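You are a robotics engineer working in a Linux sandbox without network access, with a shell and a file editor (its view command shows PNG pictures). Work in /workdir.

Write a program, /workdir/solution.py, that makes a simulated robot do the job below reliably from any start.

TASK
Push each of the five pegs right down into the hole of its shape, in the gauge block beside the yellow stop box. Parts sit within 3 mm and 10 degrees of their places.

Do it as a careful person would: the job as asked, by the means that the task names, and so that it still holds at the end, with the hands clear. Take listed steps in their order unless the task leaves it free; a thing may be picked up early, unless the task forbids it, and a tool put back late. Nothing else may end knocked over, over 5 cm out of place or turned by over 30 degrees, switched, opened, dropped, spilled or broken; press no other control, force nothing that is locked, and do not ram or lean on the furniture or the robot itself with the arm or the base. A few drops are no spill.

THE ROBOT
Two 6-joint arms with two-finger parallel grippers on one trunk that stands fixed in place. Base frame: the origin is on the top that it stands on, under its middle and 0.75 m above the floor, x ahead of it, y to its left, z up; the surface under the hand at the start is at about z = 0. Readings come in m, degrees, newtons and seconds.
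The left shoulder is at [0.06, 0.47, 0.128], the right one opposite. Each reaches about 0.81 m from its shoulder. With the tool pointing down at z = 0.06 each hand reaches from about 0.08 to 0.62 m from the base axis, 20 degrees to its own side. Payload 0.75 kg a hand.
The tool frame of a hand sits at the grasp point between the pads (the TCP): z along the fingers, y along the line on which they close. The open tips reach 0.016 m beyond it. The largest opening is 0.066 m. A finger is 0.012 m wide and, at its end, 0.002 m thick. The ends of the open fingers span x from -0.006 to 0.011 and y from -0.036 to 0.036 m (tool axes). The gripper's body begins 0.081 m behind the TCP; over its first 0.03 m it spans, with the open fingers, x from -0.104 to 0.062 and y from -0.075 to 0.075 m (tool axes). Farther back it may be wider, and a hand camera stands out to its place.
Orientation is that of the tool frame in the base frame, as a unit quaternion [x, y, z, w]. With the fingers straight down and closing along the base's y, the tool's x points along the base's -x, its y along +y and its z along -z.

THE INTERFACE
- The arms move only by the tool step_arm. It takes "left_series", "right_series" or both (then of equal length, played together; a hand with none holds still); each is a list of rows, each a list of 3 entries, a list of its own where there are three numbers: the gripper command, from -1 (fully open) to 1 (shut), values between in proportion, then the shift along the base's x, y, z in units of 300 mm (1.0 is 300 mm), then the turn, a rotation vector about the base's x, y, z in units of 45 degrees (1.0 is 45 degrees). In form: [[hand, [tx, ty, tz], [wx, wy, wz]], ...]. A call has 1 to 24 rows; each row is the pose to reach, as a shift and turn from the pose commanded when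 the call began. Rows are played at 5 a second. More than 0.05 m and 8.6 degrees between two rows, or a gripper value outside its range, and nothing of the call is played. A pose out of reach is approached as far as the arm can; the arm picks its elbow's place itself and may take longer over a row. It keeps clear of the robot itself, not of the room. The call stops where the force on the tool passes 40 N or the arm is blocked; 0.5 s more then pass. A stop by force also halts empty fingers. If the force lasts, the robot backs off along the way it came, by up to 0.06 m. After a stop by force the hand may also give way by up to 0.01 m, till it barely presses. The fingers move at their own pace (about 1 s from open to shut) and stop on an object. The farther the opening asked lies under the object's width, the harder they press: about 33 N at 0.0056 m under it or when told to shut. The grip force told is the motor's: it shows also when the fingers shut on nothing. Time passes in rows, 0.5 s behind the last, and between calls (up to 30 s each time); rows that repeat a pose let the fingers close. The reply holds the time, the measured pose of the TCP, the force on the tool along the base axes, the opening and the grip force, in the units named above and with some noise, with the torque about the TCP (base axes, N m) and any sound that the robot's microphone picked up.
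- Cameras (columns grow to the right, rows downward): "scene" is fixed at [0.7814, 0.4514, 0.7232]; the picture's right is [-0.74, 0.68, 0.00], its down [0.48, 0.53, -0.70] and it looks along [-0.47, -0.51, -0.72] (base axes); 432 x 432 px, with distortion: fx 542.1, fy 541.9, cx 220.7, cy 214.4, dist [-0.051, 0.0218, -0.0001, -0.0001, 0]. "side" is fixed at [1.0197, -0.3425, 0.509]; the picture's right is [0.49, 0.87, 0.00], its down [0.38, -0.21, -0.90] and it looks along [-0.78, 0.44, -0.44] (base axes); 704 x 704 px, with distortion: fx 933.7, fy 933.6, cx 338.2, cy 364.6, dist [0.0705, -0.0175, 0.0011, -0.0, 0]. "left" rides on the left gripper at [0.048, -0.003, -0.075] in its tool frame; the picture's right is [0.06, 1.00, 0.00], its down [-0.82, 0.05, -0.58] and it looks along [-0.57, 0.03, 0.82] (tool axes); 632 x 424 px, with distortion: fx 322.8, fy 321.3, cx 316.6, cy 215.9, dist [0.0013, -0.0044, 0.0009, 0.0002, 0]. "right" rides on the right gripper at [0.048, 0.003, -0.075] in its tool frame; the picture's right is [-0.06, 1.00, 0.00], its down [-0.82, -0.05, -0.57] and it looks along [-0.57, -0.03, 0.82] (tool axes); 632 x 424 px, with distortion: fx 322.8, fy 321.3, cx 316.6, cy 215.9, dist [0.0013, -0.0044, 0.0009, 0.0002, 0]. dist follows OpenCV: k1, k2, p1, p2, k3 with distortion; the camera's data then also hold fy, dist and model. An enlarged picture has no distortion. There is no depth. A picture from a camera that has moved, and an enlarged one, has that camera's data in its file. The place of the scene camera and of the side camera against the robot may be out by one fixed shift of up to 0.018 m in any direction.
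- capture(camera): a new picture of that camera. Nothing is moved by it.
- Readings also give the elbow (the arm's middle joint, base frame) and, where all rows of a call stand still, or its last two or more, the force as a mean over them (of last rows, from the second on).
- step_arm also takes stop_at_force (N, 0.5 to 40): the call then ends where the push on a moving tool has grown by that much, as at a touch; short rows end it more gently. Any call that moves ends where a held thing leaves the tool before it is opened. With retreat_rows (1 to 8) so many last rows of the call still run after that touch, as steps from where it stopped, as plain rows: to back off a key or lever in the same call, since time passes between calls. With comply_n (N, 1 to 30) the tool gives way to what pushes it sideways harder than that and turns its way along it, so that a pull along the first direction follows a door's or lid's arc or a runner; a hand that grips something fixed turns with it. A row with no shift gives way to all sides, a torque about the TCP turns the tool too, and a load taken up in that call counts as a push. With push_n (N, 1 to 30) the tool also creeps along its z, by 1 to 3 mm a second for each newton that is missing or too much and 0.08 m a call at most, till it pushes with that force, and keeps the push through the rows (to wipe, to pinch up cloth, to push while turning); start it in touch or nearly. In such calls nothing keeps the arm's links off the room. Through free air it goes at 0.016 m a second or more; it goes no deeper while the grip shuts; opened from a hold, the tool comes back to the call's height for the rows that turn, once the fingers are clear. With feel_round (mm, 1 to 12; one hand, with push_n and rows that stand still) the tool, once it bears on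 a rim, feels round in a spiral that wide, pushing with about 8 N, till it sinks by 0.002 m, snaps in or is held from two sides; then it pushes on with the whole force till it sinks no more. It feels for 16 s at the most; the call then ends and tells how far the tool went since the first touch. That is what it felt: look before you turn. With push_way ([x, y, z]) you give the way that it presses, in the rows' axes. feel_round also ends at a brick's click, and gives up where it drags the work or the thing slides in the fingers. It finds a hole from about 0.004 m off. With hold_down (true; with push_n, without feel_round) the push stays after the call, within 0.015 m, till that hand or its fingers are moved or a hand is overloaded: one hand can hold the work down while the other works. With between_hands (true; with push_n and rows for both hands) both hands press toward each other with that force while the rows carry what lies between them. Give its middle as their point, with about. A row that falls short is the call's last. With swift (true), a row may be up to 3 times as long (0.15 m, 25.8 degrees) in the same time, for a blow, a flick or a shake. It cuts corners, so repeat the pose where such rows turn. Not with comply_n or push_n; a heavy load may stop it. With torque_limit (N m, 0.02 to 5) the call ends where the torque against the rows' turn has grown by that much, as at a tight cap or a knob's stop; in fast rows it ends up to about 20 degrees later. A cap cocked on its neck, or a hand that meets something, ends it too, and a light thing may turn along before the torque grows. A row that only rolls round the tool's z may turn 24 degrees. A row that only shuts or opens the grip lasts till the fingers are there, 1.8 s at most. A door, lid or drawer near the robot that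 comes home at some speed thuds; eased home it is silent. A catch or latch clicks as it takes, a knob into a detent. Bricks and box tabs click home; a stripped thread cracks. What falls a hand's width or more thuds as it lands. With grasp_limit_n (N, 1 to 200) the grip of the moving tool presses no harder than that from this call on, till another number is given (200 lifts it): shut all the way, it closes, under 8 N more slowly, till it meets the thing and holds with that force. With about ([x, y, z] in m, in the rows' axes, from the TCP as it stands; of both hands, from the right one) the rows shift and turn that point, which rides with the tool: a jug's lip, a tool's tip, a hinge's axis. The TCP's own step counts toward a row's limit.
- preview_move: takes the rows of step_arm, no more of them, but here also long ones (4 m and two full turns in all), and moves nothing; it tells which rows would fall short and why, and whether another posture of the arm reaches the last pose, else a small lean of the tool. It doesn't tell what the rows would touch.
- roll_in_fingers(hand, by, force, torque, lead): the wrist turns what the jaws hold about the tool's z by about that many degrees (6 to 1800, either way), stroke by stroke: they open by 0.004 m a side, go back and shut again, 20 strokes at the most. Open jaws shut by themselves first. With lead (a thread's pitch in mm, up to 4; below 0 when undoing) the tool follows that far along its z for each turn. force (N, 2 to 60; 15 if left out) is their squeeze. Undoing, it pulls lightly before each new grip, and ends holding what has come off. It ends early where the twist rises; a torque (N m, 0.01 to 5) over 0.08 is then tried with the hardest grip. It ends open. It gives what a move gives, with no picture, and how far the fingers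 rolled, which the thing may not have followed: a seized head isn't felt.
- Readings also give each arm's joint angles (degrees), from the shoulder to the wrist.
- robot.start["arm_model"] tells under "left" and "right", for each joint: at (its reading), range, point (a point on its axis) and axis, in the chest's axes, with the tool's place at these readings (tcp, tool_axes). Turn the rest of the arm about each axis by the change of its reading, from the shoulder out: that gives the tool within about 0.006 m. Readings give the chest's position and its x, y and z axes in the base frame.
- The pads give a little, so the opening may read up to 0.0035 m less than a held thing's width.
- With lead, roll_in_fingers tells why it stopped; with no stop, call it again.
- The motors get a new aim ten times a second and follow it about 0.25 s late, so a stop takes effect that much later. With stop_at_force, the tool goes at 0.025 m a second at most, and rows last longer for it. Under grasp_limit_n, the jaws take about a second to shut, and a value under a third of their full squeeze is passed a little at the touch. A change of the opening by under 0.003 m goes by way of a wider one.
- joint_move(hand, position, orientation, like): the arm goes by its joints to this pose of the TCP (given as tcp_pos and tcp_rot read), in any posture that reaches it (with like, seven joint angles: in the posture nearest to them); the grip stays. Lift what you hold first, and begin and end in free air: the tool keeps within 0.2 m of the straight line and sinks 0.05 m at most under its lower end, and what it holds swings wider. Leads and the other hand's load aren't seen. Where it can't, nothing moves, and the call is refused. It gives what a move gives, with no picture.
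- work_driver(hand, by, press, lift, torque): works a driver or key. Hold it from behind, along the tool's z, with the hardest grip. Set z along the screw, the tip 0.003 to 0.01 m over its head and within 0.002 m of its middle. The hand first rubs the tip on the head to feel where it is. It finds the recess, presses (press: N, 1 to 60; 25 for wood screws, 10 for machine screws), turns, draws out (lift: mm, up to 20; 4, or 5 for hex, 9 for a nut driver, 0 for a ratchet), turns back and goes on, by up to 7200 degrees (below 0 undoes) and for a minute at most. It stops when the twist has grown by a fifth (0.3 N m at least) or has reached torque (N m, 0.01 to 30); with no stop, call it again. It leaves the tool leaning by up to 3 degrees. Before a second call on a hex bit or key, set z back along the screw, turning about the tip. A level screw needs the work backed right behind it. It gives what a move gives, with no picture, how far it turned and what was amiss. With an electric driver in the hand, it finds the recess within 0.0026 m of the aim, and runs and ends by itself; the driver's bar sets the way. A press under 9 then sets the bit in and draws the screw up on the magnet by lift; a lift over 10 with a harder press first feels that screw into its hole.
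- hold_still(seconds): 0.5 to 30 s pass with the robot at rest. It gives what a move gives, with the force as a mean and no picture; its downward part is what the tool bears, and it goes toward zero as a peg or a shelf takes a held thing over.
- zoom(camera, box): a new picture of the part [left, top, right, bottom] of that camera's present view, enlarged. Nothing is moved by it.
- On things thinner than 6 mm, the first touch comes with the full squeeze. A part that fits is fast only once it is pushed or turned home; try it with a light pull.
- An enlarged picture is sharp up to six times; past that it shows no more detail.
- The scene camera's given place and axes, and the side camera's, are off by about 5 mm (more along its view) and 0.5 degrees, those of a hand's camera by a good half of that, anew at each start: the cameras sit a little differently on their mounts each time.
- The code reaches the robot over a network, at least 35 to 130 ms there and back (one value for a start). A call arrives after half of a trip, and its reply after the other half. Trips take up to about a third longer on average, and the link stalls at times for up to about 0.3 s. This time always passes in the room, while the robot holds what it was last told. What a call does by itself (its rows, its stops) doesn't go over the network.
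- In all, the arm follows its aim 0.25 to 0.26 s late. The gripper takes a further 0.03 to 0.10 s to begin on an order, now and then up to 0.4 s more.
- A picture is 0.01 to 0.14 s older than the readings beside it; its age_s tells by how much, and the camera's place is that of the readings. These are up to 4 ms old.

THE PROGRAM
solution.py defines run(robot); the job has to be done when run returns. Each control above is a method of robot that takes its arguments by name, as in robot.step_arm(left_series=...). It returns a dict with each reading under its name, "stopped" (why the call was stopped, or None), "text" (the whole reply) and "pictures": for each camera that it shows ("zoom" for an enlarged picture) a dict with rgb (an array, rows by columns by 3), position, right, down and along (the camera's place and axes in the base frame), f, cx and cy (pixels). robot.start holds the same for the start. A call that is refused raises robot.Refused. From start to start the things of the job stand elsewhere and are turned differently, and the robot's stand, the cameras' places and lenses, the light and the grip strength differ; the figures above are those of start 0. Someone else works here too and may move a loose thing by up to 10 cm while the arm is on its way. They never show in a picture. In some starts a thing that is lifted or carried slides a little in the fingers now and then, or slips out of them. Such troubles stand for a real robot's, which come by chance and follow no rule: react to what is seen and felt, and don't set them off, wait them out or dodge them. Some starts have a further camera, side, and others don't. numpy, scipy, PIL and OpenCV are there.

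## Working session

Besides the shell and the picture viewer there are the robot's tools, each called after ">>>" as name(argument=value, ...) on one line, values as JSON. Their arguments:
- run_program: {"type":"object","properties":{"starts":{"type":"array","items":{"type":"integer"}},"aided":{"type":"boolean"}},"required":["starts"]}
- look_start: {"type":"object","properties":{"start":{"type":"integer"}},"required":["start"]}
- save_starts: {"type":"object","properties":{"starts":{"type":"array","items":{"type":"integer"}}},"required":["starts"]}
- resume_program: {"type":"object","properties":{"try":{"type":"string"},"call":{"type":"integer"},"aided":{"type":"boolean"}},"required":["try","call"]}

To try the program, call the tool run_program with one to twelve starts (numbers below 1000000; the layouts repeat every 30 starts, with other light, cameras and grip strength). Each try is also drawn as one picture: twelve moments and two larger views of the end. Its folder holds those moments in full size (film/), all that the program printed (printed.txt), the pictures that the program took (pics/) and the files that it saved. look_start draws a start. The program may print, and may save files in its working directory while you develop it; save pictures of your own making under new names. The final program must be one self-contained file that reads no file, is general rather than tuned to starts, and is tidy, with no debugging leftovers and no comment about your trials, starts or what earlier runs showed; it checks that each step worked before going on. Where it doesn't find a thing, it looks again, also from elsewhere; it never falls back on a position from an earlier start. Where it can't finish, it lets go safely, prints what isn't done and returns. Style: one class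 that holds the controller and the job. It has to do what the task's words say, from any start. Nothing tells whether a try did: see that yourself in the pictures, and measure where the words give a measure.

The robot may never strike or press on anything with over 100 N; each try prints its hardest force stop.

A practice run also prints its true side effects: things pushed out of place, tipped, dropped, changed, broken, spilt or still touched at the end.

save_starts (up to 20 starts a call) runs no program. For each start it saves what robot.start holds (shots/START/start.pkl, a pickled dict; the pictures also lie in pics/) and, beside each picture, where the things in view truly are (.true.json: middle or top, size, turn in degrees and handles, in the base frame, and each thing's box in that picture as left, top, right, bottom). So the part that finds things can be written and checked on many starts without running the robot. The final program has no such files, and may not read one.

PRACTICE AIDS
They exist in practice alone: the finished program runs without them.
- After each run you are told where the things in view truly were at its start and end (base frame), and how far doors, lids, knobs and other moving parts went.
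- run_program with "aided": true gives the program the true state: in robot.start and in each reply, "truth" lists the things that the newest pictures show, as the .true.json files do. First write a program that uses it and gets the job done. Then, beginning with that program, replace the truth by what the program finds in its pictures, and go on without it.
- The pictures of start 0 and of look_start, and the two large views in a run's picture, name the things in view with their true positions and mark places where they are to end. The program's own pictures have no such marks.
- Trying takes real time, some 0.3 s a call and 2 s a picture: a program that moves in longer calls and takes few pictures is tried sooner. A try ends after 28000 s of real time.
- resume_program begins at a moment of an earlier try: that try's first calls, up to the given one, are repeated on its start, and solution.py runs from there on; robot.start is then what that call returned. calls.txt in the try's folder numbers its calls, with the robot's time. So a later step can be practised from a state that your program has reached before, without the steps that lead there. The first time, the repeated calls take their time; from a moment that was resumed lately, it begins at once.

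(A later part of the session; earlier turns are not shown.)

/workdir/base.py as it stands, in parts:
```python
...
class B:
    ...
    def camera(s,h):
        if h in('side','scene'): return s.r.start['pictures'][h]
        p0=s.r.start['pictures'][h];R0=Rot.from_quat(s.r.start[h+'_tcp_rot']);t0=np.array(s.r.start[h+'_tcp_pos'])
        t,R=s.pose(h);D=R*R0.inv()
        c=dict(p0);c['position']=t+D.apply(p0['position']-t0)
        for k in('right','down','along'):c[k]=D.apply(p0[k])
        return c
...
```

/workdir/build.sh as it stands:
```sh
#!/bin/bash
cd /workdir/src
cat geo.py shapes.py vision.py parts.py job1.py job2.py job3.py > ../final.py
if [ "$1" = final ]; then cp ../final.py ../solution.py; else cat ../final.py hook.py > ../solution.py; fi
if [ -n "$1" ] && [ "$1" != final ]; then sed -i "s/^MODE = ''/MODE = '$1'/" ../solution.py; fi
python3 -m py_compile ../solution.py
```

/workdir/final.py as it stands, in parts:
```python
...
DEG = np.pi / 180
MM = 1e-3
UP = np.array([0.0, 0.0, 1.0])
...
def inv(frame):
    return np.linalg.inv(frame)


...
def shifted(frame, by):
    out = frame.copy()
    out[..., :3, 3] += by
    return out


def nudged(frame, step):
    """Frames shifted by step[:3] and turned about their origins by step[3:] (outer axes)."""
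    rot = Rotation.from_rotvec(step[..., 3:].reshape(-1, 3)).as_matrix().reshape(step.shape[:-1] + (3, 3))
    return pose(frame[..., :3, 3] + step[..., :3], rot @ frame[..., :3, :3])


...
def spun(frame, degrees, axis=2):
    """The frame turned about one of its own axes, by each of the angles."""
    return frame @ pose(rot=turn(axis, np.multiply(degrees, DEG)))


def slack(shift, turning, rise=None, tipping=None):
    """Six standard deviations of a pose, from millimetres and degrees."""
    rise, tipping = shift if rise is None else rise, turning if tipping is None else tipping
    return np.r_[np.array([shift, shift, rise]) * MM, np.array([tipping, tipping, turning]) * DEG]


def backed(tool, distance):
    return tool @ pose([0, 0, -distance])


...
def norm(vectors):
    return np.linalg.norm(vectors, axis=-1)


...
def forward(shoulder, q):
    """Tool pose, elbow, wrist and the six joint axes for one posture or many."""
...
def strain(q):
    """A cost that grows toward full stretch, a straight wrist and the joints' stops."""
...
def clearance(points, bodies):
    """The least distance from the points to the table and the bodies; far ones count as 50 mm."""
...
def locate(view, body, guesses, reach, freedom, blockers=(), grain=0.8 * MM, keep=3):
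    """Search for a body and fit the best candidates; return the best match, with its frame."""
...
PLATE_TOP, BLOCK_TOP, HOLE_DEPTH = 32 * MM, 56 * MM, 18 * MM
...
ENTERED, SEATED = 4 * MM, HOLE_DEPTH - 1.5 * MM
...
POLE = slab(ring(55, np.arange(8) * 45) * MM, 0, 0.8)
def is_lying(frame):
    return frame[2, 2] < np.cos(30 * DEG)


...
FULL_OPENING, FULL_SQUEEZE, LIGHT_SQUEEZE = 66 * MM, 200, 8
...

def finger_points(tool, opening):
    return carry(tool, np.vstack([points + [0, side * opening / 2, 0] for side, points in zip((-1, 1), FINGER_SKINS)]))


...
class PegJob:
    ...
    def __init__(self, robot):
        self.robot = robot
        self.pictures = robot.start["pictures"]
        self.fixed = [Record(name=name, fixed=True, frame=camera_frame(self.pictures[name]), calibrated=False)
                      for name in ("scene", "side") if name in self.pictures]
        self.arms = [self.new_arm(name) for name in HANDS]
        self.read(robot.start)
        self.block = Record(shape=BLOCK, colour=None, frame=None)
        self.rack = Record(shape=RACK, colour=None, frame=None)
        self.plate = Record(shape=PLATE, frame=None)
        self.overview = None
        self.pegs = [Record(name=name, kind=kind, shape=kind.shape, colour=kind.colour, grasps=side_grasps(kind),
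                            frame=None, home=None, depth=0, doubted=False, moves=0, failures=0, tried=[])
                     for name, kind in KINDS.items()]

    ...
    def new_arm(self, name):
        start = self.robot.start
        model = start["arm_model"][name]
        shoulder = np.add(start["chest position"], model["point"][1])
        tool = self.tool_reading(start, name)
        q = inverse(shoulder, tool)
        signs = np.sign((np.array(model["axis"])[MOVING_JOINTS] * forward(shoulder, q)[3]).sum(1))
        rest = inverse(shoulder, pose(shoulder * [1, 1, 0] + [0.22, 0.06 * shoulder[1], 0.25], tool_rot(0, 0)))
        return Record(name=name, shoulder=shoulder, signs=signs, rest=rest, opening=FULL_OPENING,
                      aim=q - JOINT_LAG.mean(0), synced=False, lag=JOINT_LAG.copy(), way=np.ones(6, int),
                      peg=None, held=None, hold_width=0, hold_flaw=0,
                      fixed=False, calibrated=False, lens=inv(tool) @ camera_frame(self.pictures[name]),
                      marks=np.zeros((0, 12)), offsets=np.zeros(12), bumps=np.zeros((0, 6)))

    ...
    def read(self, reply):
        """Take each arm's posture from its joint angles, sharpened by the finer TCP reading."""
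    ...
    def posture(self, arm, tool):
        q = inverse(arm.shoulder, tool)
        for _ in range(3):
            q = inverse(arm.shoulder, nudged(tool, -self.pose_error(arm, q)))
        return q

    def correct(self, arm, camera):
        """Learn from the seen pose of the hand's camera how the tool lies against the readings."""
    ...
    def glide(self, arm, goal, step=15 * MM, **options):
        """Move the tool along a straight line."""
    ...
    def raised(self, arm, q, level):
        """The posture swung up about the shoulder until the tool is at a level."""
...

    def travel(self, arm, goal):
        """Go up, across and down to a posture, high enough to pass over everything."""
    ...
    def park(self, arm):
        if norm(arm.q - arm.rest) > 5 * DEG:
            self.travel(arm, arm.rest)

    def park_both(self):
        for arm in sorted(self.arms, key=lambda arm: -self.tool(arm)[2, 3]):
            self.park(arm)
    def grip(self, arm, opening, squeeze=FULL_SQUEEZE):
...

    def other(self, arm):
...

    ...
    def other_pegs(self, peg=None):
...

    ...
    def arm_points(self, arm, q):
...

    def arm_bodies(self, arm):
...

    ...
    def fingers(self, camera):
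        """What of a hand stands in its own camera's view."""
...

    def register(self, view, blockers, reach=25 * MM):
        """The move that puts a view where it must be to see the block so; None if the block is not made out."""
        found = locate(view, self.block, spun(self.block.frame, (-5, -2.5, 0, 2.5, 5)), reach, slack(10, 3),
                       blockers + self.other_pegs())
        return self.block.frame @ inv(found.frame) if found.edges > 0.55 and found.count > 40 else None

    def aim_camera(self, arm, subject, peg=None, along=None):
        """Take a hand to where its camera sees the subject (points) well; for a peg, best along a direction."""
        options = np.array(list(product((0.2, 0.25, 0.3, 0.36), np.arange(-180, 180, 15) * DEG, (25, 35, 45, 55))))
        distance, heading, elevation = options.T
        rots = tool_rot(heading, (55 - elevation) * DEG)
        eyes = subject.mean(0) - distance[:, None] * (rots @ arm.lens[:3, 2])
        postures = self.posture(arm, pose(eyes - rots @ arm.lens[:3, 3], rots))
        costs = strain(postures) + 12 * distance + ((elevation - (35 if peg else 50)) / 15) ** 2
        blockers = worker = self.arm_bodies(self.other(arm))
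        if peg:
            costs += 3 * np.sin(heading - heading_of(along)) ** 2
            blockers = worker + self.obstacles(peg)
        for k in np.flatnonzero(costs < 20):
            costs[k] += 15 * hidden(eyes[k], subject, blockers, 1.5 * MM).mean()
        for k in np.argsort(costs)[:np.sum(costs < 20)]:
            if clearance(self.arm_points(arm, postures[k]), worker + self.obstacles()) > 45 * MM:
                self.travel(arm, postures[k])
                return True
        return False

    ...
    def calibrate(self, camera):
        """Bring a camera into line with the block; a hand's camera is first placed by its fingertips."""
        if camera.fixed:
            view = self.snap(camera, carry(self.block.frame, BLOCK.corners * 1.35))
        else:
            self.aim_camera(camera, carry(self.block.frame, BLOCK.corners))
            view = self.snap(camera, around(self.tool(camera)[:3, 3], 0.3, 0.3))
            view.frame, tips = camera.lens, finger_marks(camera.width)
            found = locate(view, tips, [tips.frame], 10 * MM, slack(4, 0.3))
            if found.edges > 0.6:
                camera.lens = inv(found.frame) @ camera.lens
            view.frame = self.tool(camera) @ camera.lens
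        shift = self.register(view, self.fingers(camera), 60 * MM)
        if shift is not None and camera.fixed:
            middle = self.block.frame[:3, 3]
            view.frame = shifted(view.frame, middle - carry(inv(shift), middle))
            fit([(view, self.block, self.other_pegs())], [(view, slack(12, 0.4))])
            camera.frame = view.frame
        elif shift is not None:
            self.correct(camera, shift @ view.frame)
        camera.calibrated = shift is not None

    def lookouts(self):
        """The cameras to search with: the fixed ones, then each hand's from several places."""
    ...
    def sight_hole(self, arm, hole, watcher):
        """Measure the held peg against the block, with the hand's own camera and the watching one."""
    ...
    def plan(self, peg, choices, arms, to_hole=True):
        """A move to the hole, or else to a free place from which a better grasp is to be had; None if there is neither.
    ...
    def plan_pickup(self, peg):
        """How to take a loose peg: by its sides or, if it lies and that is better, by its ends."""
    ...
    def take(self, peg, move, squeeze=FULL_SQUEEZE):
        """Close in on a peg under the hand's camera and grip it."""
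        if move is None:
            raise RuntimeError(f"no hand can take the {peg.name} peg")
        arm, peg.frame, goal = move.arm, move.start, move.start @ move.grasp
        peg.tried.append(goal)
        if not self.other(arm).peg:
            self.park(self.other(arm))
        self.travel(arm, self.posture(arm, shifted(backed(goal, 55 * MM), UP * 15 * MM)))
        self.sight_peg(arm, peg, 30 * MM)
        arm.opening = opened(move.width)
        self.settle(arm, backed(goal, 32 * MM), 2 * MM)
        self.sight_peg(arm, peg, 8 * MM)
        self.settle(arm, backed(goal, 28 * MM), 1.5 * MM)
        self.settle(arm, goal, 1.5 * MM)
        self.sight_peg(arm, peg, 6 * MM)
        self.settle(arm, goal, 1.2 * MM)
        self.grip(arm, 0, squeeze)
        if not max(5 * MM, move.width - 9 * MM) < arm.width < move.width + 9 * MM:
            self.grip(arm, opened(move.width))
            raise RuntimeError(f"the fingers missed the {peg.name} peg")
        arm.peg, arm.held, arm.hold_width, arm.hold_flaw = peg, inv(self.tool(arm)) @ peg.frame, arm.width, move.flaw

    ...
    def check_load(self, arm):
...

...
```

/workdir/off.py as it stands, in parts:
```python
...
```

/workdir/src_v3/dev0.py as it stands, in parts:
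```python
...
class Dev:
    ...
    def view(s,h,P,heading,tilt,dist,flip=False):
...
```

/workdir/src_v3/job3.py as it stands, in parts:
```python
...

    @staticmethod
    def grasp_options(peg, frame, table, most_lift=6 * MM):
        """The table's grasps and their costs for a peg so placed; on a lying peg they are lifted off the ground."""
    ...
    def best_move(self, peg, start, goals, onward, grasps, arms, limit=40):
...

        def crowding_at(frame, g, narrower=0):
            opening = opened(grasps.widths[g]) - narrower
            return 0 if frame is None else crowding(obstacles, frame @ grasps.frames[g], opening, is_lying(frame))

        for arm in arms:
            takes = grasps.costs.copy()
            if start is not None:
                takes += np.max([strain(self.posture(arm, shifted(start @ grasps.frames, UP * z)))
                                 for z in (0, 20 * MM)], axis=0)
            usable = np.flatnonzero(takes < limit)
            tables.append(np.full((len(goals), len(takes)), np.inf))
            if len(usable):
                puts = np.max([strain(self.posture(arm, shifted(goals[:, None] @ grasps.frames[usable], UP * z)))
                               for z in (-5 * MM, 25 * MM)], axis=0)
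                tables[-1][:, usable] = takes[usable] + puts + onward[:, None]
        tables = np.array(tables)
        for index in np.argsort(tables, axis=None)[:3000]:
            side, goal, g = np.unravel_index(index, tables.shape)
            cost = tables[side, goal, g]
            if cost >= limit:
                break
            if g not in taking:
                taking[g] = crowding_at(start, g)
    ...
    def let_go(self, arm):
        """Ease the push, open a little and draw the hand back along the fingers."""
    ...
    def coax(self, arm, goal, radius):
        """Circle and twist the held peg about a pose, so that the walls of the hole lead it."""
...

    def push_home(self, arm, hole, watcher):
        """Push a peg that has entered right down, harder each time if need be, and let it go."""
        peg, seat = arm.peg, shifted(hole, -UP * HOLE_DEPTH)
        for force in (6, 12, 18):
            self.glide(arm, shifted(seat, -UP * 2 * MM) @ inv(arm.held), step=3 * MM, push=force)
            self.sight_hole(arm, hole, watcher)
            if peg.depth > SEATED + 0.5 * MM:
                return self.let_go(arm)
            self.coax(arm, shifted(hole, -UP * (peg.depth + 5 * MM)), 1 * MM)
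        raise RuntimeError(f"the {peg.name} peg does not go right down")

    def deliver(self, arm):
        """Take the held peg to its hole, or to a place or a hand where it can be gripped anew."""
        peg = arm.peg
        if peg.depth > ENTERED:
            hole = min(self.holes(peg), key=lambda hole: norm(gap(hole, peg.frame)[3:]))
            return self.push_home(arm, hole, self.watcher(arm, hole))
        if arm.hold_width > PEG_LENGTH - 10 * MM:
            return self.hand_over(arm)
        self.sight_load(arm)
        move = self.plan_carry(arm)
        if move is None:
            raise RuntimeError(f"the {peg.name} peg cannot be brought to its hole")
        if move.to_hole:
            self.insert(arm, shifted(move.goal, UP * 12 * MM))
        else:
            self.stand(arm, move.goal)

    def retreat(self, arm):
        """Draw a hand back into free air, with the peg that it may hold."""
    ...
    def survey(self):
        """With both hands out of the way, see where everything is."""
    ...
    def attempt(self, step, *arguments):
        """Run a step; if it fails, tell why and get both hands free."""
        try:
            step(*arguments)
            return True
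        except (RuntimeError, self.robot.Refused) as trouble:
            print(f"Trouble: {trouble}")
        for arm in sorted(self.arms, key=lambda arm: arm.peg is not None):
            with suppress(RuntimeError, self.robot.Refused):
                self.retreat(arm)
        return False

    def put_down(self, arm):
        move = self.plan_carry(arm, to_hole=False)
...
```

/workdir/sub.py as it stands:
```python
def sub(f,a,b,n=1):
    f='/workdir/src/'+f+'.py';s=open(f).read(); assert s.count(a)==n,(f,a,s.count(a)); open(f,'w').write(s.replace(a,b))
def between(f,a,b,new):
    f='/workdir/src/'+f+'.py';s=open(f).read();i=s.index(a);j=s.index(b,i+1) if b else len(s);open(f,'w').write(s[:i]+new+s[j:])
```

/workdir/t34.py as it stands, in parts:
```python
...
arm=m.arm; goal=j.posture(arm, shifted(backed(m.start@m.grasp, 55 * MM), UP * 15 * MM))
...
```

```bash
cd /workdir && python3 - <<'E'
from sub import *
# wide registration
between('job2','    def register(self','    def aim_camera(', '''    def register(self, view, blockers, wide=False):
        """The move that puts a view where it must be to see the block so; None if the block is not made out."""
        guesses, reach, grain, keep = spun(self.block.frame, (-5, -2.5, 0, 2.5, 5)), 25 * MM, 0.8 * MM, 3
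        if wide:
            steps = np.array(list(product((-1, 0, 1), (-1, 0, 1), (-1, 0, 1), [0], [0], (-1, 0, 1))))
            guesses, reach, grain, keep = nudged(self.block.frame, steps * slack(20, 5, rise=15)), 35 * MM, 1.5 * MM, 6
        found = locate(view, self.block, guesses, reach, slack(10, 3), blockers + self.other_pegs(), grain, keep)
        return self.block.frame @ inv(found.frame) if found.edges > 0.55 and found.count > 40 else None

''')
sub('job2',"shift = self.register(view, self.fingers(camera), 60 * MM)","shift = self.register(view, self.fingers(camera), wide=True)")
sub('job2',"""        blockers = worker = self.arm_bodies(self.other(arm))
""","""        for blind in arm.blind:
            costs += 4 * (norm(postures - blind) < 25 * DEG)
        blockers = worker = self.arm_bodies(self.other(arm))
""")
sub('job2',"""            self.correct(camera, shift @ view.frame)
        camera.calibrated""","""            self.correct(camera, shift @ view.frame)
        elif not camera.fixed:
            camera.blind.append(camera.q)
        camera.calibrated""")
sub('job1',"fixed=False, calibrated=False, lens=","fixed=False, calibrated=False, blind=[], lens=")
sub('job1','''            self.travel(arm, arm.rest)
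''','''            self.travel(arm, arm.rest)
        if not arm.peg and arm.width < FULL_OPENING - 5 * MM:
            self.grip(arm, FULL_OPENING)
''')
sub('job3','''    @staticmethod
    def grasp_options(''','''    def effort(self, arm, tools, heights):
        """The most strain in raising the tool from these poses by these heights; a forearm near the trunk adds to it."""
        q = self.posture(arm, np.array([shifted(tools, UP * height * MM) for height in heights]))
        _, elbow, wrist, _ = forward(arm.shoulder, q)
        room = norm(np.linspace(elbow, wrist, 8)[..., :2]).min(0)
        return (strain(q) + np.maximum(0, 25 - room / (5 * MM)) ** 2).max(0)

    @staticmethod
    def grasp_options(''')
sub('job3','''                takes += np.max([strain(self.posture(arm, shifted(start @ grasps.frames, UP * z)))
                                 for z in (0, 20 * MM)], axis=0)
''','''                takes += self.effort(arm, start @ grasps.frames, (0, 20))
''')
sub('job3','''                puts = np.max([strain(self.posture(arm, shifted(goals[:, None] @ grasps.frames[usable], UP * z)))
                               for z in (-5 * MM, 25 * MM)], axis=0)
''','''                puts = self.effort(arm, goals[:, None] @ grasps.frames[usable], (-5, 25))
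''')
between('job3','    def push_home(','    def deliver(','''    def push_home(self, arm, hole, watcher):
        """Push a peg that has entered right down and let it go; a second look from outside follows in the survey."""
        peg, seat = arm.peg, shifted(hole, -UP * (HOLE_DEPTH + 2 * MM))
        for force in (6, 11):
            self.glide(arm, seat @ inv(arm.held), step=3 * MM, push=force + min(peg.failures, 6))
            self.sight_hole(arm, hole, watcher)
            if peg.depth > SEATED + 0.5 * MM:
                return self.let_go(arm)
            if force == 6:
                self.coax(arm, shifted(hole, -UP * (peg.depth + 5 * MM)), 1 * MM)
        if peg.depth < SEATED - 4 * MM:
            raise RuntimeError(f"the {peg.name} peg does not go right down")
        peg.failures += 1
        self.let_go(arm)

''')
sub('job3','''        for arm in sorted(self.arms, key=lambda arm: arm.peg is not None):
            with suppress(RuntimeError, self.robot.Refused):
                self.retreat(arm)
''','''        for arm in sorted(self.arms, key=lambda arm: arm.peg is not None):
            for _ in range(2):
                with suppress(*self.troubles):
                    self.retreat(arm)
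                    break
''')
sub('job3',"except (RuntimeError, self.robot.Refused) as trouble:","except self.troubles as trouble:")
sub('job1',"""        self.robot = robot
""","""        self.robot = robot
        self.troubles = (RuntimeError, ValueError, robot.Refused)
""")
E
./build.sh; python3 t34.py | head -2; sed -n '/def retreat/,/# ---/p' src/job3.py
```

```text
('left', 2.6, 'tilt', 35, 'w', 25, array([604., 211.,  44.]), 82)
[-84.3  56.3  38.5  27.9  62.  -54. ]
    def retreat(self, arm):
        """Draw a hand back into free air, with the peg that it may hold."""
        if arm.peg:
            self.grip(arm, 0)
            with suppress(RuntimeError):
                self.check_load(arm)
        tool = self.tool(arm)
        if arm.peg:
            arm.hold_flaw += 5
            arm.peg.depth = 0
            self.rise(arm, max(10 * MM, BLOCK_TOP + 45 * MM - (tool @ arm.held)[2, 3]), free=False)
        elif tool[2, 3] < 0.12 or norm(tool[:3, 3] - self.tool(self.other(arm))[:3, 3]) < 60 * MM:
            self.glide(arm, shifted(backed(tool, 40 * MM), UP * 15 * MM), free=False)
        if not arm.peg:
            arm.opening = FULL_OPENING

    # ------------------------------------------------------------ the job
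```

```bash
cd /workdir && python3 - <<'E'
from sub import *
between('job3','    def effort(','    @staticmethod\n    def grasp_options(','''    def effort(self, arm, *stages):
        """The most strain over some stages of a move, each an array of tool poses; a forearm near the trunk adds."""
        q = self.posture(arm, np.array(stages))
        _, elbow, wrist, _ = forward(arm.shoulder, q)
        room = norm(np.linspace(elbow, wrist, 8)[..., :2]).min(0)
        return (strain(q) + np.maximum(0, 24 - room / (5 * MM)) ** 2).max(0)

''')
sub('job3','''                takes += self.effort(arm, start @ grasps.frames, (0, 20))
''','''                tools = start @ grasps.frames
                takes += self.effort(arm, tools, shifted(tools, UP * 20 * MM), approach(tools))
''')
sub('job3','''                puts = self.effort(arm, goals[:, None] @ grasps.frames[usable], (-5, 25))
''','''                tools = goals[:, None] @ grasps.frames[usable]
                puts = self.effort(arm, shifted(tools, -UP * 5 * MM), shifted(tools, UP * 25 * MM))
''')
sub('job3',"self.posture(arm, shifted(backed(goal, 55 * MM), UP * 15 * MM))","self.posture(arm, approach(goal))")
sub('parts','''def finger_points(''','''def approach(tool):
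    """The pose from which a hand closes in on a grasp."""
    return shifted(backed(tool, 55 * MM), UP * 15 * MM)


def finger_points(''')
sub('job3','''        if arm.peg:
            self.grip(arm, 0)
            with suppress(RuntimeError):
                self.check_load(arm)
''','''        if arm.peg:
            self.grip(arm, 0)
            with suppress(RuntimeError):
                self.check_load(arm)
''')
E
./build.sh; python3 t34.py | head -3; cat t13.py | head -40
```

```text
('right', 5.0, 'tilt', 15, 'w', 25, array([ 200., -220.,    0.]), 20)
[ 56.6   0.8 113.5   7.6  52.5 -28.8]
0.13 [50. 50. 50. 50. 50. 50. 50. 50. 50. 50. 50. 50. 50. 50. 50. 50. 50. 50. 50. 50.] 0
from off import *
from rect import truth
import dev
def setup(l):
    j=PegJob(fake(l));T=truth(l)
    j.block.frame=dev.blockbody(T).frame
    v=make_view(j.pictures['scene'],j.fixed[0].frame);j.overview=v
    h=Record(shape=HANDLE_MARKS,colour=HANDLE_COLOUR,frame=None)
    s=T['yellow stop box'];R=turn(2,(s['yaw']+90)*DEG);j.plate.frame=pose(np.r_[s['centre'][:2],0]-R@[0.07,0.226,0],R)
    r=T.get('peg rack');j.rack.frame=r and pose([*r['centre'][:2],0],turn(2,r['yaw']*DEG))
    for p in j.pegs:
        p.frame=dev.pegbody(T,p.name).frame if p.name+' peg' in T else None
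    for a in j.arms:a.q=a.rest
    return j
if __name__=='__main__':
  for l in map(int,sys.argv[1:]):
    j=setup(l);out=[]
    if l==28:j.pegs[0].frame=shifted([f for f in pickle.load(open('runs/009_start58/fits.pkl','rb')) if f['name']=='triangular'][1]['frame'],UP*1.2*MM)
    for p in j.pegs:
        if p.frame is None:p.failures=99
    while p:=j.next_peg():
        try:m,d=j.plan(p)
        except RuntimeError: out.append(p.name[:3]+':NONE');p.failures=99;continue
        t=tell(m);q=j.posture(m.arm,m.goal@m.grasp)
        if m.cost>4 or not d:out.append('%s:%s%s c%.0f t%d w%d'%(p.name[:3],t[0][0],'D' if d else 'S',t[1],t[3],t[5])+(' bend%.0f'%(q[2]/DEG) if d else ' @%d,%d'%tuple(t[6][:2])))
        p.frame=m.goal
        if d:p.frame=shifted(m.goal,-UP*6*MM);p.depth=18*MM
        else:
            p.moves+=1
            if p.moves>3:p.failures=99
    print(l,' | '.join(out),flush=True)
```

```bash
cd /workdir && python3 - <<'E'
s=open('t13.py').read()
s=s.replace("""        try:m,d=j.plan(p)
        except RuntimeError: out.append(p.name[:3]+':NONE');p.failures=99;continue
""","""        m=j.plan_pickup(p)
        if m is None or is_lying(p.frame): out.append(p.name[:3]+':NONE');p.failures=99;continue
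        d=m.to_hole
        def room(q):return min(clearance(j.arm_points(m.arm,q),[Record(shape=POLE,frame=np.eye(4))]) for q in (q,j.raised(m.arm,q,.13)))
        r=room(j.posture(m.arm,approach(m.start@m.grasp)))
        if r<.03: out.append('POLE%.0f'%(r/MM))
""")
open('t13.py','w').write(s)
E
export OMP_NUM_THREADS=1 OPENBLAS_NUM_THREADS=1; (python3 t13.py $(seq 0 14) > /tmp/a1 2>&1 &  python3 t13.py $(seq 15 29) > /tmp/a2 2>&1; wait); cat /tmp/a1 /tmp/a2
```

```text
0 fla:lS c5 t15 w12 @440,50
1 
2 hal:rS c4 t20 w20 @470,-10
3 
4 
5 
6 tri:rD c6 t60 w25 bend38 | fla:rS c3 t15 w12 @200,110
7 tri:rS c18 t20 w25 @470,-10 | tri:lD c15 t60 w28 bend29 | squ:lD c6 t60 w20 bend36
8 
9 
10 hal:rS c4 t25 w20 @410,50 | hex:lD c5 t60 w23 bend62
11 fla:lD c7 t60 w12 bend33
12 hex:rS c6 t45 w23 @560,20
13 
14 hal:lS c4 t10 w20 @440,110
15 hex:lD c5 t45 w23 bend61
16 tri:lS c10 t15 w25 @410,20 | tri:lD c8 t65 w25 bend31 | squ:lD c6 t55 w20 bend35 | hal:rS c2 t20 w20 @410,20
17 hal:lS c3 t15 w20 @440,50
18 
19 
20 fla:lS c16 t15 w12 @440,50 | fla:lD c14 t65 w28 bend38 | hal:rS c6 t30 w20 @440,50
21 hal:rS c4 t15 w20 @200,-10
22 
23 POLE20 | hex:lD c6 t45 w27 bend54 | POLE27
24 
25 hal:lD c5 t40 w28 bend38
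26 
27 
28 POLE30 | hal:lD c8 t20 w28 bend32 | tri:NONE
29 tri:lS c3 t25 w25 @500,20
```

>>> run_program(starts=[378,409,441,472,503,534,565,596,627,658,680,697])

```text
start 378: the program ran to its end; ended at 501 s after 306 calls; force stops 0; side effects: none; picture: runs/016_start378/film.png
truly, at the start (base frame, m): gauge block middle [0.47, 0.165, 0.044], turned 98.0 degrees; triangular peg middle [0.227, -0.034, 0.028], turned 35.0 degrees; square peg middle [0.232, 0.088, 0.028], turned 5.0 degrees; hexagonal peg middle [0.221, -0.14, 0.028], turned -62.0 degrees; half-round peg middle [0.28, 0.0, 0.032], turned -90.0 degrees; flat peg middle [0.28, -0.05, 0.032], turned -90.0 degrees; yellow box stop release knob middle [0.423, 0.35, 0.124], turned to -0.0 degrees (shut 0.0, open 40.0); yellow box stop button middle [0.423, 0.35, 0.112], slid to -0.0 (shut 0.0, open 0.005); yellow stop box middle [0.423, 0.357, 0.073], turned -88.0 degrees; peg rack middle [0.28, -0.05, 0.007], turned -90.0 degrees; black practice cube middle [0.281, 0.335, 0.018], turned -89.0 degrees; green practice cube middle [0.243, 0.297, 0.018], turned -88.0 degrees; yellow practice cube middle [0.281, 0.373, 0.018], turned -91.0 degrees; blue practice cube middle [0.243, 0.335, 0.018], turned -90.0 degrees; cube tray middle [0.262, 0.335, 0.008], turned -90.0 degrees; red practice cube middle [0.243, 0.373, 0.018], turned -92.0 degrees
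truly, at the end (base frame, m): gauge block middle [0.47, 0.165, 0.044], turned 98.0 degrees; triangular peg middle [0.479, 0.077, 0.066], turned 18.0 degrees; square peg middle [0.477, 0.122, 0.066], turned 42.0 degrees; hexagonal peg middle [0.471, 0.165, 0.066], turned -2.0 degrees; half-round peg middle [0.464, 0.209, 0.066], turned 167.0 degrees; flat peg middle [0.458, 0.252, 0.066], turned 43.0 degrees; yellow box stop release knob middle [0.423, 0.35, 0.124], turned to -0.0 degrees (shut 0.0, open 40.0); thumb screw middle [0.275, 0.484, 0.015], turned -90.0 degrees; thumb screw middle [0.275, 0.52, 0.015], turned -90.0 degrees; yellow box stop button middle [0.423, 0.35, 0.112], slid to -0.0 (shut 0.0, open 0.005); thumb screw middle [0.275, 0.448, 0.015], turned -90.0 degrees; yellow practice cube middle [0.281, 0.373, 0.018], turned -91.0 degrees; red practice cube middle [0.243, 0.373, 0.018], turned -92.0 degrees; yellow stop box middle [0.423, 0.357, 0.073], turned -88.0 degrees; black practice cube middle [0.281, 0.335, 0.018], turned -89.0 degrees; blue practice cube middle [0.243, 0.335, 0.018], turned -90.0 degrees
truly, parts that move: yellow box stop release knob turns from 0 (shut) to 40 (open) degrees: -0 at the start, -0 to -0 on the way, -0 at the end; yellow box stop button slides from 0 (shut) to 5 (open) mm: -0 at the start, -0 to -0 on the way, -0 at the end
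All five pegs are right down.
depths [18.1, 17.3, 17.7, 18.3, 18.0] calls 306 clock 494.8

start 409: the program ran to its end; ended at 645 s after 365 calls; force stops 0; side effects: none; picture: runs/016_start409/film.png
truly, at the start (base frame, m): gauge block middle [0.463, 0.136, 0.044], turned -23.0 degrees; triangular peg middle [0.28, -0.096, 0.032], turned -90.0 degrees; square peg middle [0.237, 0.096, 0.028], turned 97.0 degrees; hexagonal peg middle [0.218, -0.2, 0.028], turned -125.0 degrees; half-round peg middle [0.222, -0.016, 0.028], turned 175.0 degrees; flat peg middle [0.28, -0.05, 0.032], turned -90.0 degrees; yellow box stop release knob middle [0.431, 0.318, 0.124], turned to -0.0 degrees (shut 0.0, open 40.0); yellow box stop button middle [0.431, 0.318, 0.112], slid to -0.0 (shut 0.0, open 0.005); yellow stop box middle [0.431, 0.325, 0.073], turned -92.0 degrees; black practice cube middle [0.281, 0.335, 0.018], turned -89.0 degrees; peg rack middle [0.28, -0.05, 0.007], turned -90.0 degrees; yellow practice cube middle [0.281, 0.373, 0.018], turned -91.0 degrees; green practice cube middle [0.243, 0.297, 0.018], turned -88.0 degrees; blue practice cube middle [0.243, 0.335, 0.018], turned -90.0 degrees; cube tray middle [0.262, 0.335, 0.008], turned -90.0 degrees; red practice cube middle [0.243, 0.373, 0.018], turned -92.0 degrees
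truly, at the end (base frame, m): gauge block middle [0.463, 0.136, 0.044], turned -23.0 degrees; triangular peg middle [0.384, 0.174, 0.066], turned -103.0 degrees; square peg middle [0.423, 0.153, 0.066], turned 102.0 degrees; hexagonal peg middle [0.464, 0.136, 0.066], turned -123.0 degrees; half-round peg middle [0.504, 0.119, 0.066], turned 48.0 degrees; flat peg middle [0.545, 0.102, 0.066], turned -79.0 degrees; thumb screw middle [0.275, 0.484, 0.015], turned -90.0 degrees; thumb screw middle [0.275, 0.52, 0.015], turned -90.0 degrees; thumb screw middle [0.275, 0.448, 0.015], turned -90.0 degrees; yellow practice cube middle [0.281, 0.373, 0.018], turned -91.0 degrees; red practice cube middle [0.243, 0.373, 0.018], turned -92.0 degrees; yellow box stop release knob middle [0.431, 0.318, 0.124], turned to -0.0 degrees (shut 0.0, open 40.0); yellow box stop button middle [0.431, 0.318, 0.112], slid to -0.0 (shut 0.0, open 0.005); black practice cube middle [0.281, 0.335, 0.018], turned -89.0 degrees; blue practice cube middle [0.243, 0.335, 0.018], turned -90.0 degrees; cube tray middle [0.262, 0.335, 0.008], turned -90.0 degrees
truly, parts that move: yellow box stop release knob turns from 0 (shut) to 40 (open) degrees: -0 at the start, -0 to -0 on the way, -0 at the end; yellow box stop button slides from 0 (shut) to 5 (open) mm: -0 at the start, -0 to -0 on the way, -0 at the end; laptop lid turns from 0 (shut) to 113 (open) degrees: 113.1 at the start, 113.1 to 113.1 on the way, 113.1 at the end; turntable disc turns from 0 (shut) to 360 (open) degrees: 0 at the start, 0 to 0 on the way, 0 at the end; laptop enter key slides from 0 (shut) to 1 (open) mm: -0 at the start, -0 to -0 on the way, -0 at the end
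Trouble: the left arm was stopped: stopped in row 10 (left hand): the held thing left the tool; the commanded pose is now the measured one
All five pegs are right down.
depths [17.0, 18.3, 18.8, 18.8, 18.4] calls 365 clock 638.5

start 441: the program ran to its end; ended at 586 s after 339 calls; force stops 0; side effects: none; picture: runs/016_start441/film.png
truly, at the start (base frame, m): gauge block middle [0.537, 0.08, 0.044], turned -80.0 degrees; triangular peg middle [0.336, -0.149, 0.028], turned -120.0 degrees; square peg middle [0.327, 0.015, 0.028], turned -141.0 degrees; hexagonal peg middle [0.214, -0.202, 0.028], turned -144.0 degrees; half-round peg middle [0.226, -0.138, 0.028], turned 153.0 degrees; flat peg middle [0.28, -0.05, 0.032], turned -90.0 degrees; peg rack middle [0.28, -0.05, 0.007], turned -90.0 degrees; hex key middle [0.245, 0.19, 0.003], turned -86.0 degrees; yellow box stop release knob middle [0.457, 0.354, 0.124], turned to -0.0 degrees (shut 0.0, open 40.0); yellow box stop button middle [0.457, 0.354, 0.112], slid to -0.0 (shut 0.0, open 0.005); green practice cube middle [0.243, 0.297, 0.018], turned -88.0 degrees; black practice cube middle [0.281, 0.335, 0.018], turned -89.0 degrees; yellow stop box middle [0.457, 0.361, 0.073], turned -89.0 degrees; blue practice cube middle [0.243, 0.335, 0.018], turned -90.0 degrees; cube tray middle [0.262, 0.335, 0.008], turned -90.0 degrees; yellow practice cube middle [0.281, 0.373, 0.018], turned -91.0 degrees
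truly, at the end (base frame, m): gauge block middle [0.537, 0.08, 0.044], turned -80.0 degrees; triangular peg middle [0.518, 0.17, 0.066], turned -40.0 degrees; square peg middle [0.529, 0.124, 0.066], turned -134.0 degrees; hexagonal peg middle [0.537, 0.08, 0.066], turned -120.0 degrees; half-round peg middle [0.545, 0.037, 0.066], turned -9.0 degrees; flat peg middle [0.553, -0.006, 0.066], turned -134.0 degrees; thumb screw middle [0.275, 0.484, 0.015], turned -90.0 degrees; thumb screw middle [0.275, 0.52, 0.015], turned -90.0 degrees; thumb screw middle [0.275, 0.448, 0.015], turned -90.0 degrees; yellow box stop release knob middle [0.457, 0.354, 0.124], turned to -0.0 degrees (shut 0.0, open 40.0); yellow practice cube middle [0.281, 0.373, 0.018], turned -91.0 degrees; red practice cube middle [0.243, 0.373, 0.018], turned -92.0 degrees; yellow box stop button middle [0.457, 0.354, 0.112], slid to -0.0 (shut 0.0, open 0.005); black practice cube middle [0.281, 0.335, 0.018], turned -89.0 degrees; blue practice cube middle [0.243, 0.335, 0.018], turned -90.0 degrees; yellow stop box middle [0.457, 0.361, 0.073], turned -89.0 degrees
truly, parts that move: yellow box stop release knob turns from 0 (shut) to 40 (open) degrees: -0 at the start, -0 to -0 on the way, -0 at the end; yellow box stop button slides from 0 (shut) to 5 (open) mm: -0 at the start, -0 to -0 on the way, -0 at the end; mouse wheel turns from 0 (shut) to 360 (open) degrees: -0 at the start, -0 to -0 on the way, -0 at the end; turntable power switch turns from 0 (shut) to 60 (open) degrees: 0 at the start, 0 to 0 on the way, 0 at the end; turntable disc turns from 0 (shut) to 360 (open) degrees: 0 at the start, 0 to 0 on the way, 0 at the end; turntable mode switch turns from 0 (shut) to 60 (open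) degrees: 0 at the start, 0 to 0 on the way, 0 at the end; turntable speed switch turns from 0 (shut) to 60 (open) degrees: 0 at the start, 0 to 0 on the way, 0 at the end
All five pegs are right down.
depths [17.3, 17.3, 17.4, 18.3, 16.8] calls 339 clock 579.9

start 472: the program ran to its end; ended at 487 s after 292 calls; force stops 0; side effects: none; picture: runs/016_start472/film.png
truly, at the start (base frame, m): gauge block middle [0.535, 0.098, 0.044], turned 73.0 degrees; triangular peg middle [0.338, -0.083, 0.028], turned -94.0 degrees; square peg middle [0.28, 0.05, 0.032], turned -90.0 degrees; hexagonal peg middle [0.227, -0.204, 0.028], turned -174.0 degrees; half-round peg middle [0.233, 0.022, 0.028], turned -95.0 degrees; flat peg middle [0.28, -0.05, 0.032], turned -90.0 degrees; peg rack middle [0.28, -0.05, 0.007], turned -90.0 degrees; yellow box stop release knob middle [0.456, 0.351, 0.124], turned to -0.0 degrees (shut 0.0, open 40.0); green practice cube middle [0.243, 0.297, 0.018], turned -88.0 degrees; hex key middle [0.245, 0.19, 0.003], turned -86.0 degrees; black practice cube middle [0.281, 0.335, 0.018], turned -89.0 degrees; blue practice cube middle [0.243, 0.335, 0.018], turned -90.0 degrees; cube tray middle [0.262, 0.335, 0.008], turned -90.0 degrees; yellow practice cube middle [0.281, 0.373, 0.018], turned -91.0 degrees; yellow stop box middle [0.456, 0.358, 0.073], turned -88.0 degrees; red practice cube middle [0.243, 0.373, 0.018], turned -92.0 degrees
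truly, at the end (base frame, m): gauge block middle [0.535, 0.098, 0.044], turned 73.0 degrees; triangular peg middle [0.511, 0.017, 0.066], turned -127.0 degrees; square peg middle [0.522, 0.055, 0.066], turned -72.0 degrees; hexagonal peg middle [0.535, 0.097, 0.066], turned -149.0 degrees; half-round peg middle [0.548, 0.139, 0.066], turned 142.0 degrees; flat peg middle [0.562, 0.181, 0.066], turned 17.0 degrees; thumb screw middle [0.275, 0.484, 0.015], turned -90.0 degrees; thumb screw middle [0.275, 0.52, 0.015], turned -90.0 degrees; thumb screw middle [0.275, 0.448, 0.015], turned -90.0 degrees; yellow box stop release knob middle [0.456, 0.351, 0.124], turned to -0.0 degrees (shut 0.0, open 40.0); yellow practice cube middle [0.281, 0.373, 0.018], turned -91.0 degrees; red practice cube middle [0.243, 0.373, 0.018], turned -92.0 degrees; black practice cube middle [0.281, 0.335, 0.018], turned -89.0 degrees; blue practice cube middle [0.243, 0.335, 0.018], turned -90.0 degrees; yellow stop box middle [0.456, 0.358, 0.073], turned -88.0 degrees; cube tray middle [0.262, 0.335, 0.008], turned -90.0 degrees
truly, parts that move: yellow box stop release knob turns from 0 (shut) to 40 (open) degrees: -0 at the start, -0 to -0 on the way, -0 at the end; turntable power switch turns from 0 (shut) to 60 (open) degrees: 0 at the start, 0 to 0 on the way, 0 at the end; turntable disc turns from 0 (shut) to 360 (open) degrees: 0 at the start, 0 to 0 on the way, 0 at the end; laptop lid turns from 0 (shut) to 113 (open) degrees: 113.1 at the start, 113.1 to 113.1 on the way, 113.1 at the end; laptop power key slides from 0 (shut) to 1 (open) mm: -0 at the start, -0 to -0 on the way, -0 at the end; turntable mode switch turns from 0 (shut) to 60 (open) degrees: 0 at the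 start, 0 to 0 on the way, 0 at the end; turntable speed switch turns from 0 (shut) to 60 (open) degrees: 0 at the start, 0 to 0 on the way, 0 at the end; laptop enter key slides from 0 (shut) to 1 (open) mm: -0 at the start, -0 to -0 on the way, -0 at the end
All five pegs are right down.
depths [17.2, 17.8, 18.2, 18.3, 17.9] calls 292 clock 480.6

start 503: the program ran to its end; ended at 491 s after 297 calls; force stops 0; side effects: none; picture: runs/016_start503/film.png
truly, at the start (base frame, m): gauge block middle [0.571, 0.076, 0.044], turned 91.0 degrees; triangular peg middle [0.222, -0.182, 0.028], turned 56.0 degrees; square peg middle [0.316, 0.049, 0.028], turned 90.0 degrees; hexagonal peg middle [0.321, -0.193, 0.028], turned 63.0 degrees; half-round peg middle [0.225, -0.088, 0.028], turned 171.0 degrees; flat peg middle [0.28, -0.05, 0.032], turned -90.0 degrees; peg rack middle [0.28, -0.05, 0.007], turned -90.0 degrees; yellow box stop release knob middle [0.449, 0.349, 0.124], turned to -0.0 degrees (shut 0.0, open 40.0); hex key middle [0.245, 0.19, 0.003], turned -86.0 degrees; green practice cube middle [0.243, 0.297, 0.018], turned -88.0 degrees; yellow stop box middle [0.449, 0.356, 0.073], turned -91.0 degrees; black practice cube middle [0.281, 0.335, 0.018], turned -89.0 degrees; blue practice cube middle [0.243, 0.335, 0.018], turned -90.0 degrees; cube tray middle [0.262, 0.335, 0.008], turned -90.0 degrees; yellow practice cube middle [0.281, 0.373, 0.018], turned -91.0 degrees; red practice cube middle [0.243, 0.373, 0.018], turned -92.0 degrees
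truly, at the end (base frame, m): gauge block middle [0.571, 0.076, 0.044], turned 91.0 degrees; triangular peg middle [0.576, -0.014, 0.066], turned 131.0 degrees; square peg middle [0.572, 0.032, 0.066], turned 126.0 degrees; hexagonal peg middle [0.571, 0.076, 0.066], turned 52.0 degrees; half-round peg middle [0.57, 0.12, 0.066], turned 163.0 degrees; flat peg middle [0.569, 0.164, 0.066], turned -143.0 degrees; thumb screw middle [0.275, 0.484, 0.015], turned -90.0 degrees; thumb screw middle [0.275, 0.52, 0.015], turned -90.0 degrees; thumb screw middle [0.275, 0.448, 0.015], turned -90.0 degrees; yellow box stop release knob middle [0.449, 0.349, 0.124], turned to -0.0 degrees (shut 0.0, open 40.0); yellow practice cube middle [0.281, 0.373, 0.018], turned -91.0 degrees; red practice cube middle [0.243, 0.373, 0.018], turned -92.0 degrees; black practice cube middle [0.281, 0.335, 0.018], turned -89.0 degrees; blue practice cube middle [0.243, 0.335, 0.018], turned -90.0 degrees; yellow stop box middle [0.449, 0.356, 0.073], turned -91.0 degrees; cube tray middle [0.262, 0.335, 0.008], turned -90.0 degrees
truly, parts that move: yellow box stop release knob turns from 0 (shut) to 40 (open) degrees: -0 at the start, -0 to -0 on the way, -0 at the end; yellow box stop button slides from 0 (shut) to 5 (open) mm: -0 at the start, -0 to -0 on the way, -0 at the end; turntable power switch turns from 0 (shut) to 60 (open) degrees: 0 at the start, 0 to 0 on the way, 0 at the end; laptop lid turns from 0 (shut) to 113 (open) degrees: 113.1 at the start, 113.1 to 113.1 on the way, 113.1 at the end; turntable disc turns from 0 (shut) to 360 (open) degrees: 0 at the start, 0 to 0 on the way, 0 at the end; turntable mode switch turns from 0 (shut) to 60 (open) degrees: 0 at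 the start, 0 to 0 on the way, 0 at the end; turntable speed switch turns from 0 (shut) to 60 (open) degrees: 0 at the start, 0 to 0 on the way, 0 at the end; laptop enter key slides from 0 (shut) to 1 (open) mm: -0 at the start, -0 to -0 on the way, -0 at the end
All five pegs are right down.
depths [17.3, 17.5, 17.8, 17.9, 17.0] calls 297 clock 484.6

start 534: the program ran to its end; ended at 496 s after 290 calls; force stops 0; side effects: none; picture: runs/016_start534/film.png
truly, at the start (base frame, m): gauge block middle [0.591, 0.113, 0.044], turned 23.0 degrees; triangular peg middle [0.332, -0.13, 0.028], turned 8.0 degrees; square peg middle [0.316, -0.065, 0.028], turned -108.0 degrees; hexagonal peg middle [0.223, -0.198, 0.028], turned 150.0 degrees; half-round peg middle [0.241, 0.019, 0.032], turned -80.0 degrees; flat peg middle [0.25, -0.03, 0.032], turned -80.0 degrees; yellow box stop release knob middle [0.455, 0.347, 0.124], turned to -0.0 degrees (shut 0.0, open 40.0); peg rack middle [0.25, -0.03, 0.007], turned -80.0 degrees; hex key middle [0.245, 0.19, 0.003], turned -86.0 degrees; green practice cube middle [0.243, 0.297, 0.018], turned -88.0 degrees; yellow stop box middle [0.455, 0.354, 0.073], turned -91.0 degrees; black practice cube middle [0.281, 0.335, 0.018], turned -89.0 degrees; blue practice cube middle [0.243, 0.335, 0.018], turned -90.0 degrees; cube tray middle [0.262, 0.335, 0.008], turned -90.0 degrees; yellow practice cube middle [0.281, 0.373, 0.018], turned -91.0 degrees; red practice cube middle [0.243, 0.373, 0.018], turned -92.0 degrees
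truly, at the end (base frame, m): gauge block middle [0.591, 0.113, 0.044], turned 23.0 degrees; triangular peg middle [0.508, 0.075, 0.066], turned 63.0 degrees; square peg middle [0.55, 0.096, 0.066], turned -122.0 degrees; hexagonal peg middle [0.591, 0.113, 0.066], turned 163.0 degrees; half-round peg middle [0.632, 0.131, 0.066], turned 94.0 degrees; flat peg middle [0.672, 0.148, 0.066], turned -32.0 degrees; thumb screw middle [0.275, 0.484, 0.015], turned -90.0 degrees; thumb screw middle [0.275, 0.52, 0.015], turned -90.0 degrees; thumb screw middle [0.275, 0.448, 0.015], turned -90.0 degrees; yellow box stop release knob middle [0.455, 0.347, 0.124], turned to -0.0 degrees (shut 0.0, open 40.0); yellow practice cube middle [0.281, 0.373, 0.018], turned -91.0 degrees; red practice cube middle [0.243, 0.373, 0.018], turned -92.0 degrees; black practice cube middle [0.281, 0.335, 0.018], turned -89.0 degrees; blue practice cube middle [0.243, 0.335, 0.018], turned -90.0 degrees; cube tray middle [0.262, 0.335, 0.008], turned -90.0 degrees; yellow stop box middle [0.455, 0.354, 0.073], turned -91.0 degrees
truly, parts that move: yellow box stop release knob turns from 0 (shut) to 40 (open) degrees: -0 at the start, -0 to -0 on the way, -0 at the end; turntable power switch turns from 0 (shut) to 60 (open) degrees: 0 at the start, 0 to 0 on the way, 0 at the end; laptop lid turns from 0 (shut) to 113 (open) degrees: 113.1 at the start, 113.1 to 113.1 on the way, 113.1 at the end; turntable disc turns from 0 (shut) to 360 (open) degrees: 0 at the start, 0 to 0 on the way, 0 at the end; turntable mode switch turns from 0 (shut) to 60 (open) degrees: 0 at the start, 0 to 0 on the way, 0 at the end; turntable speed switch turns from 0 (shut) to 60 (open) degrees: 0 at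 the start, 0 to 0 on the way, 0 at the end; laptop enter key slides from 0 (shut) to 1 (open) mm: -0 at the start, -0 to -0 on the way, -0 at the end; mouse wheel turns from 0 (shut) to 360 (open) degrees: -0 at the start, -0 to -0 on the way, -0 at the end
All five pegs are right down.
depths [17.5, 18.5, 18.1, 17.2, 17.9] calls 290 clock 488.7

start 565: the program ran to its end; ended at 595 s after 335 calls; force stops 0; side effects: none; picture: runs/016_start565/film.png
truly, at the start (base frame, m): gauge block middle [0.535, 0.044, 0.044], turned 118.0 degrees; triangular peg middle [0.215, -0.138, 0.028], turned -99.0 degrees; square peg middle [0.235, -0.048, 0.028], turned -96.0 degrees; hexagonal peg middle [0.223, -0.203, 0.028], turned -141.0 degrees; half-round peg middle [0.326, -0.075, 0.028], turned 39.0 degrees; flat peg middle [0.28, -0.05, 0.032], turned -90.0 degrees; peg rack middle [0.28, -0.05, 0.007], turned -90.0 degrees; hex key middle [0.245, 0.19, 0.003], turned -86.0 degrees; yellow box stop release knob middle [0.449, 0.309, 0.124], turned to -0.0 degrees (shut 0.0, open 40.0); yellow box stop button middle [0.449, 0.309, 0.112], slid to -0.0 (shut 0.0, open 0.005); green practice cube middle [0.243, 0.297, 0.018], turned -88.0 degrees; yellow stop box middle [0.448, 0.316, 0.073], turned -85.0 degrees; black practice cube middle [0.281, 0.335, 0.018], turned -89.0 degrees; blue practice cube middle [0.243, 0.335, 0.018], turned -90.0 degrees; cube tray middle [0.262, 0.335, 0.008], turned -90.0 degrees; yellow practice cube middle [0.281, 0.373, 0.018], turned -91.0 degrees
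truly, at the end (base frame, m): gauge block middle [0.535, 0.044, 0.044], turned 118.0 degrees; triangular peg middle [0.581, -0.034, 0.066], turned 159.0 degrees; square peg middle [0.557, 0.005, 0.066], turned -27.0 degrees; hexagonal peg middle [0.536, 0.044, 0.066], turned -102.0 degrees; half-round peg middle [0.514, 0.083, 0.066], turned -170.0 degrees; flat peg middle [0.493, 0.122, 0.066], turned -116.0 degrees; thumb screw middle [0.275, 0.484, 0.015], turned -90.0 degrees; thumb screw middle [0.275, 0.52, 0.015], turned -90.0 degrees; thumb screw middle [0.275, 0.448, 0.015], turned -90.0 degrees; yellow practice cube middle [0.281, 0.373, 0.018], turned -91.0 degrees; red practice cube middle [0.243, 0.373, 0.018], turned -92.0 degrees; yellow box stop release knob middle [0.449, 0.309, 0.124], turned to -0.0 degrees (shut 0.0, open 40.0); black practice cube middle [0.281, 0.335, 0.018], turned -89.0 degrees; blue practice cube middle [0.243, 0.335, 0.018], turned -90.0 degrees; yellow box stop button middle [0.449, 0.309, 0.112], slid to -0.0 (shut 0.0, open 0.005); cube tray middle [0.262, 0.335, 0.008], turned -90.0 degrees
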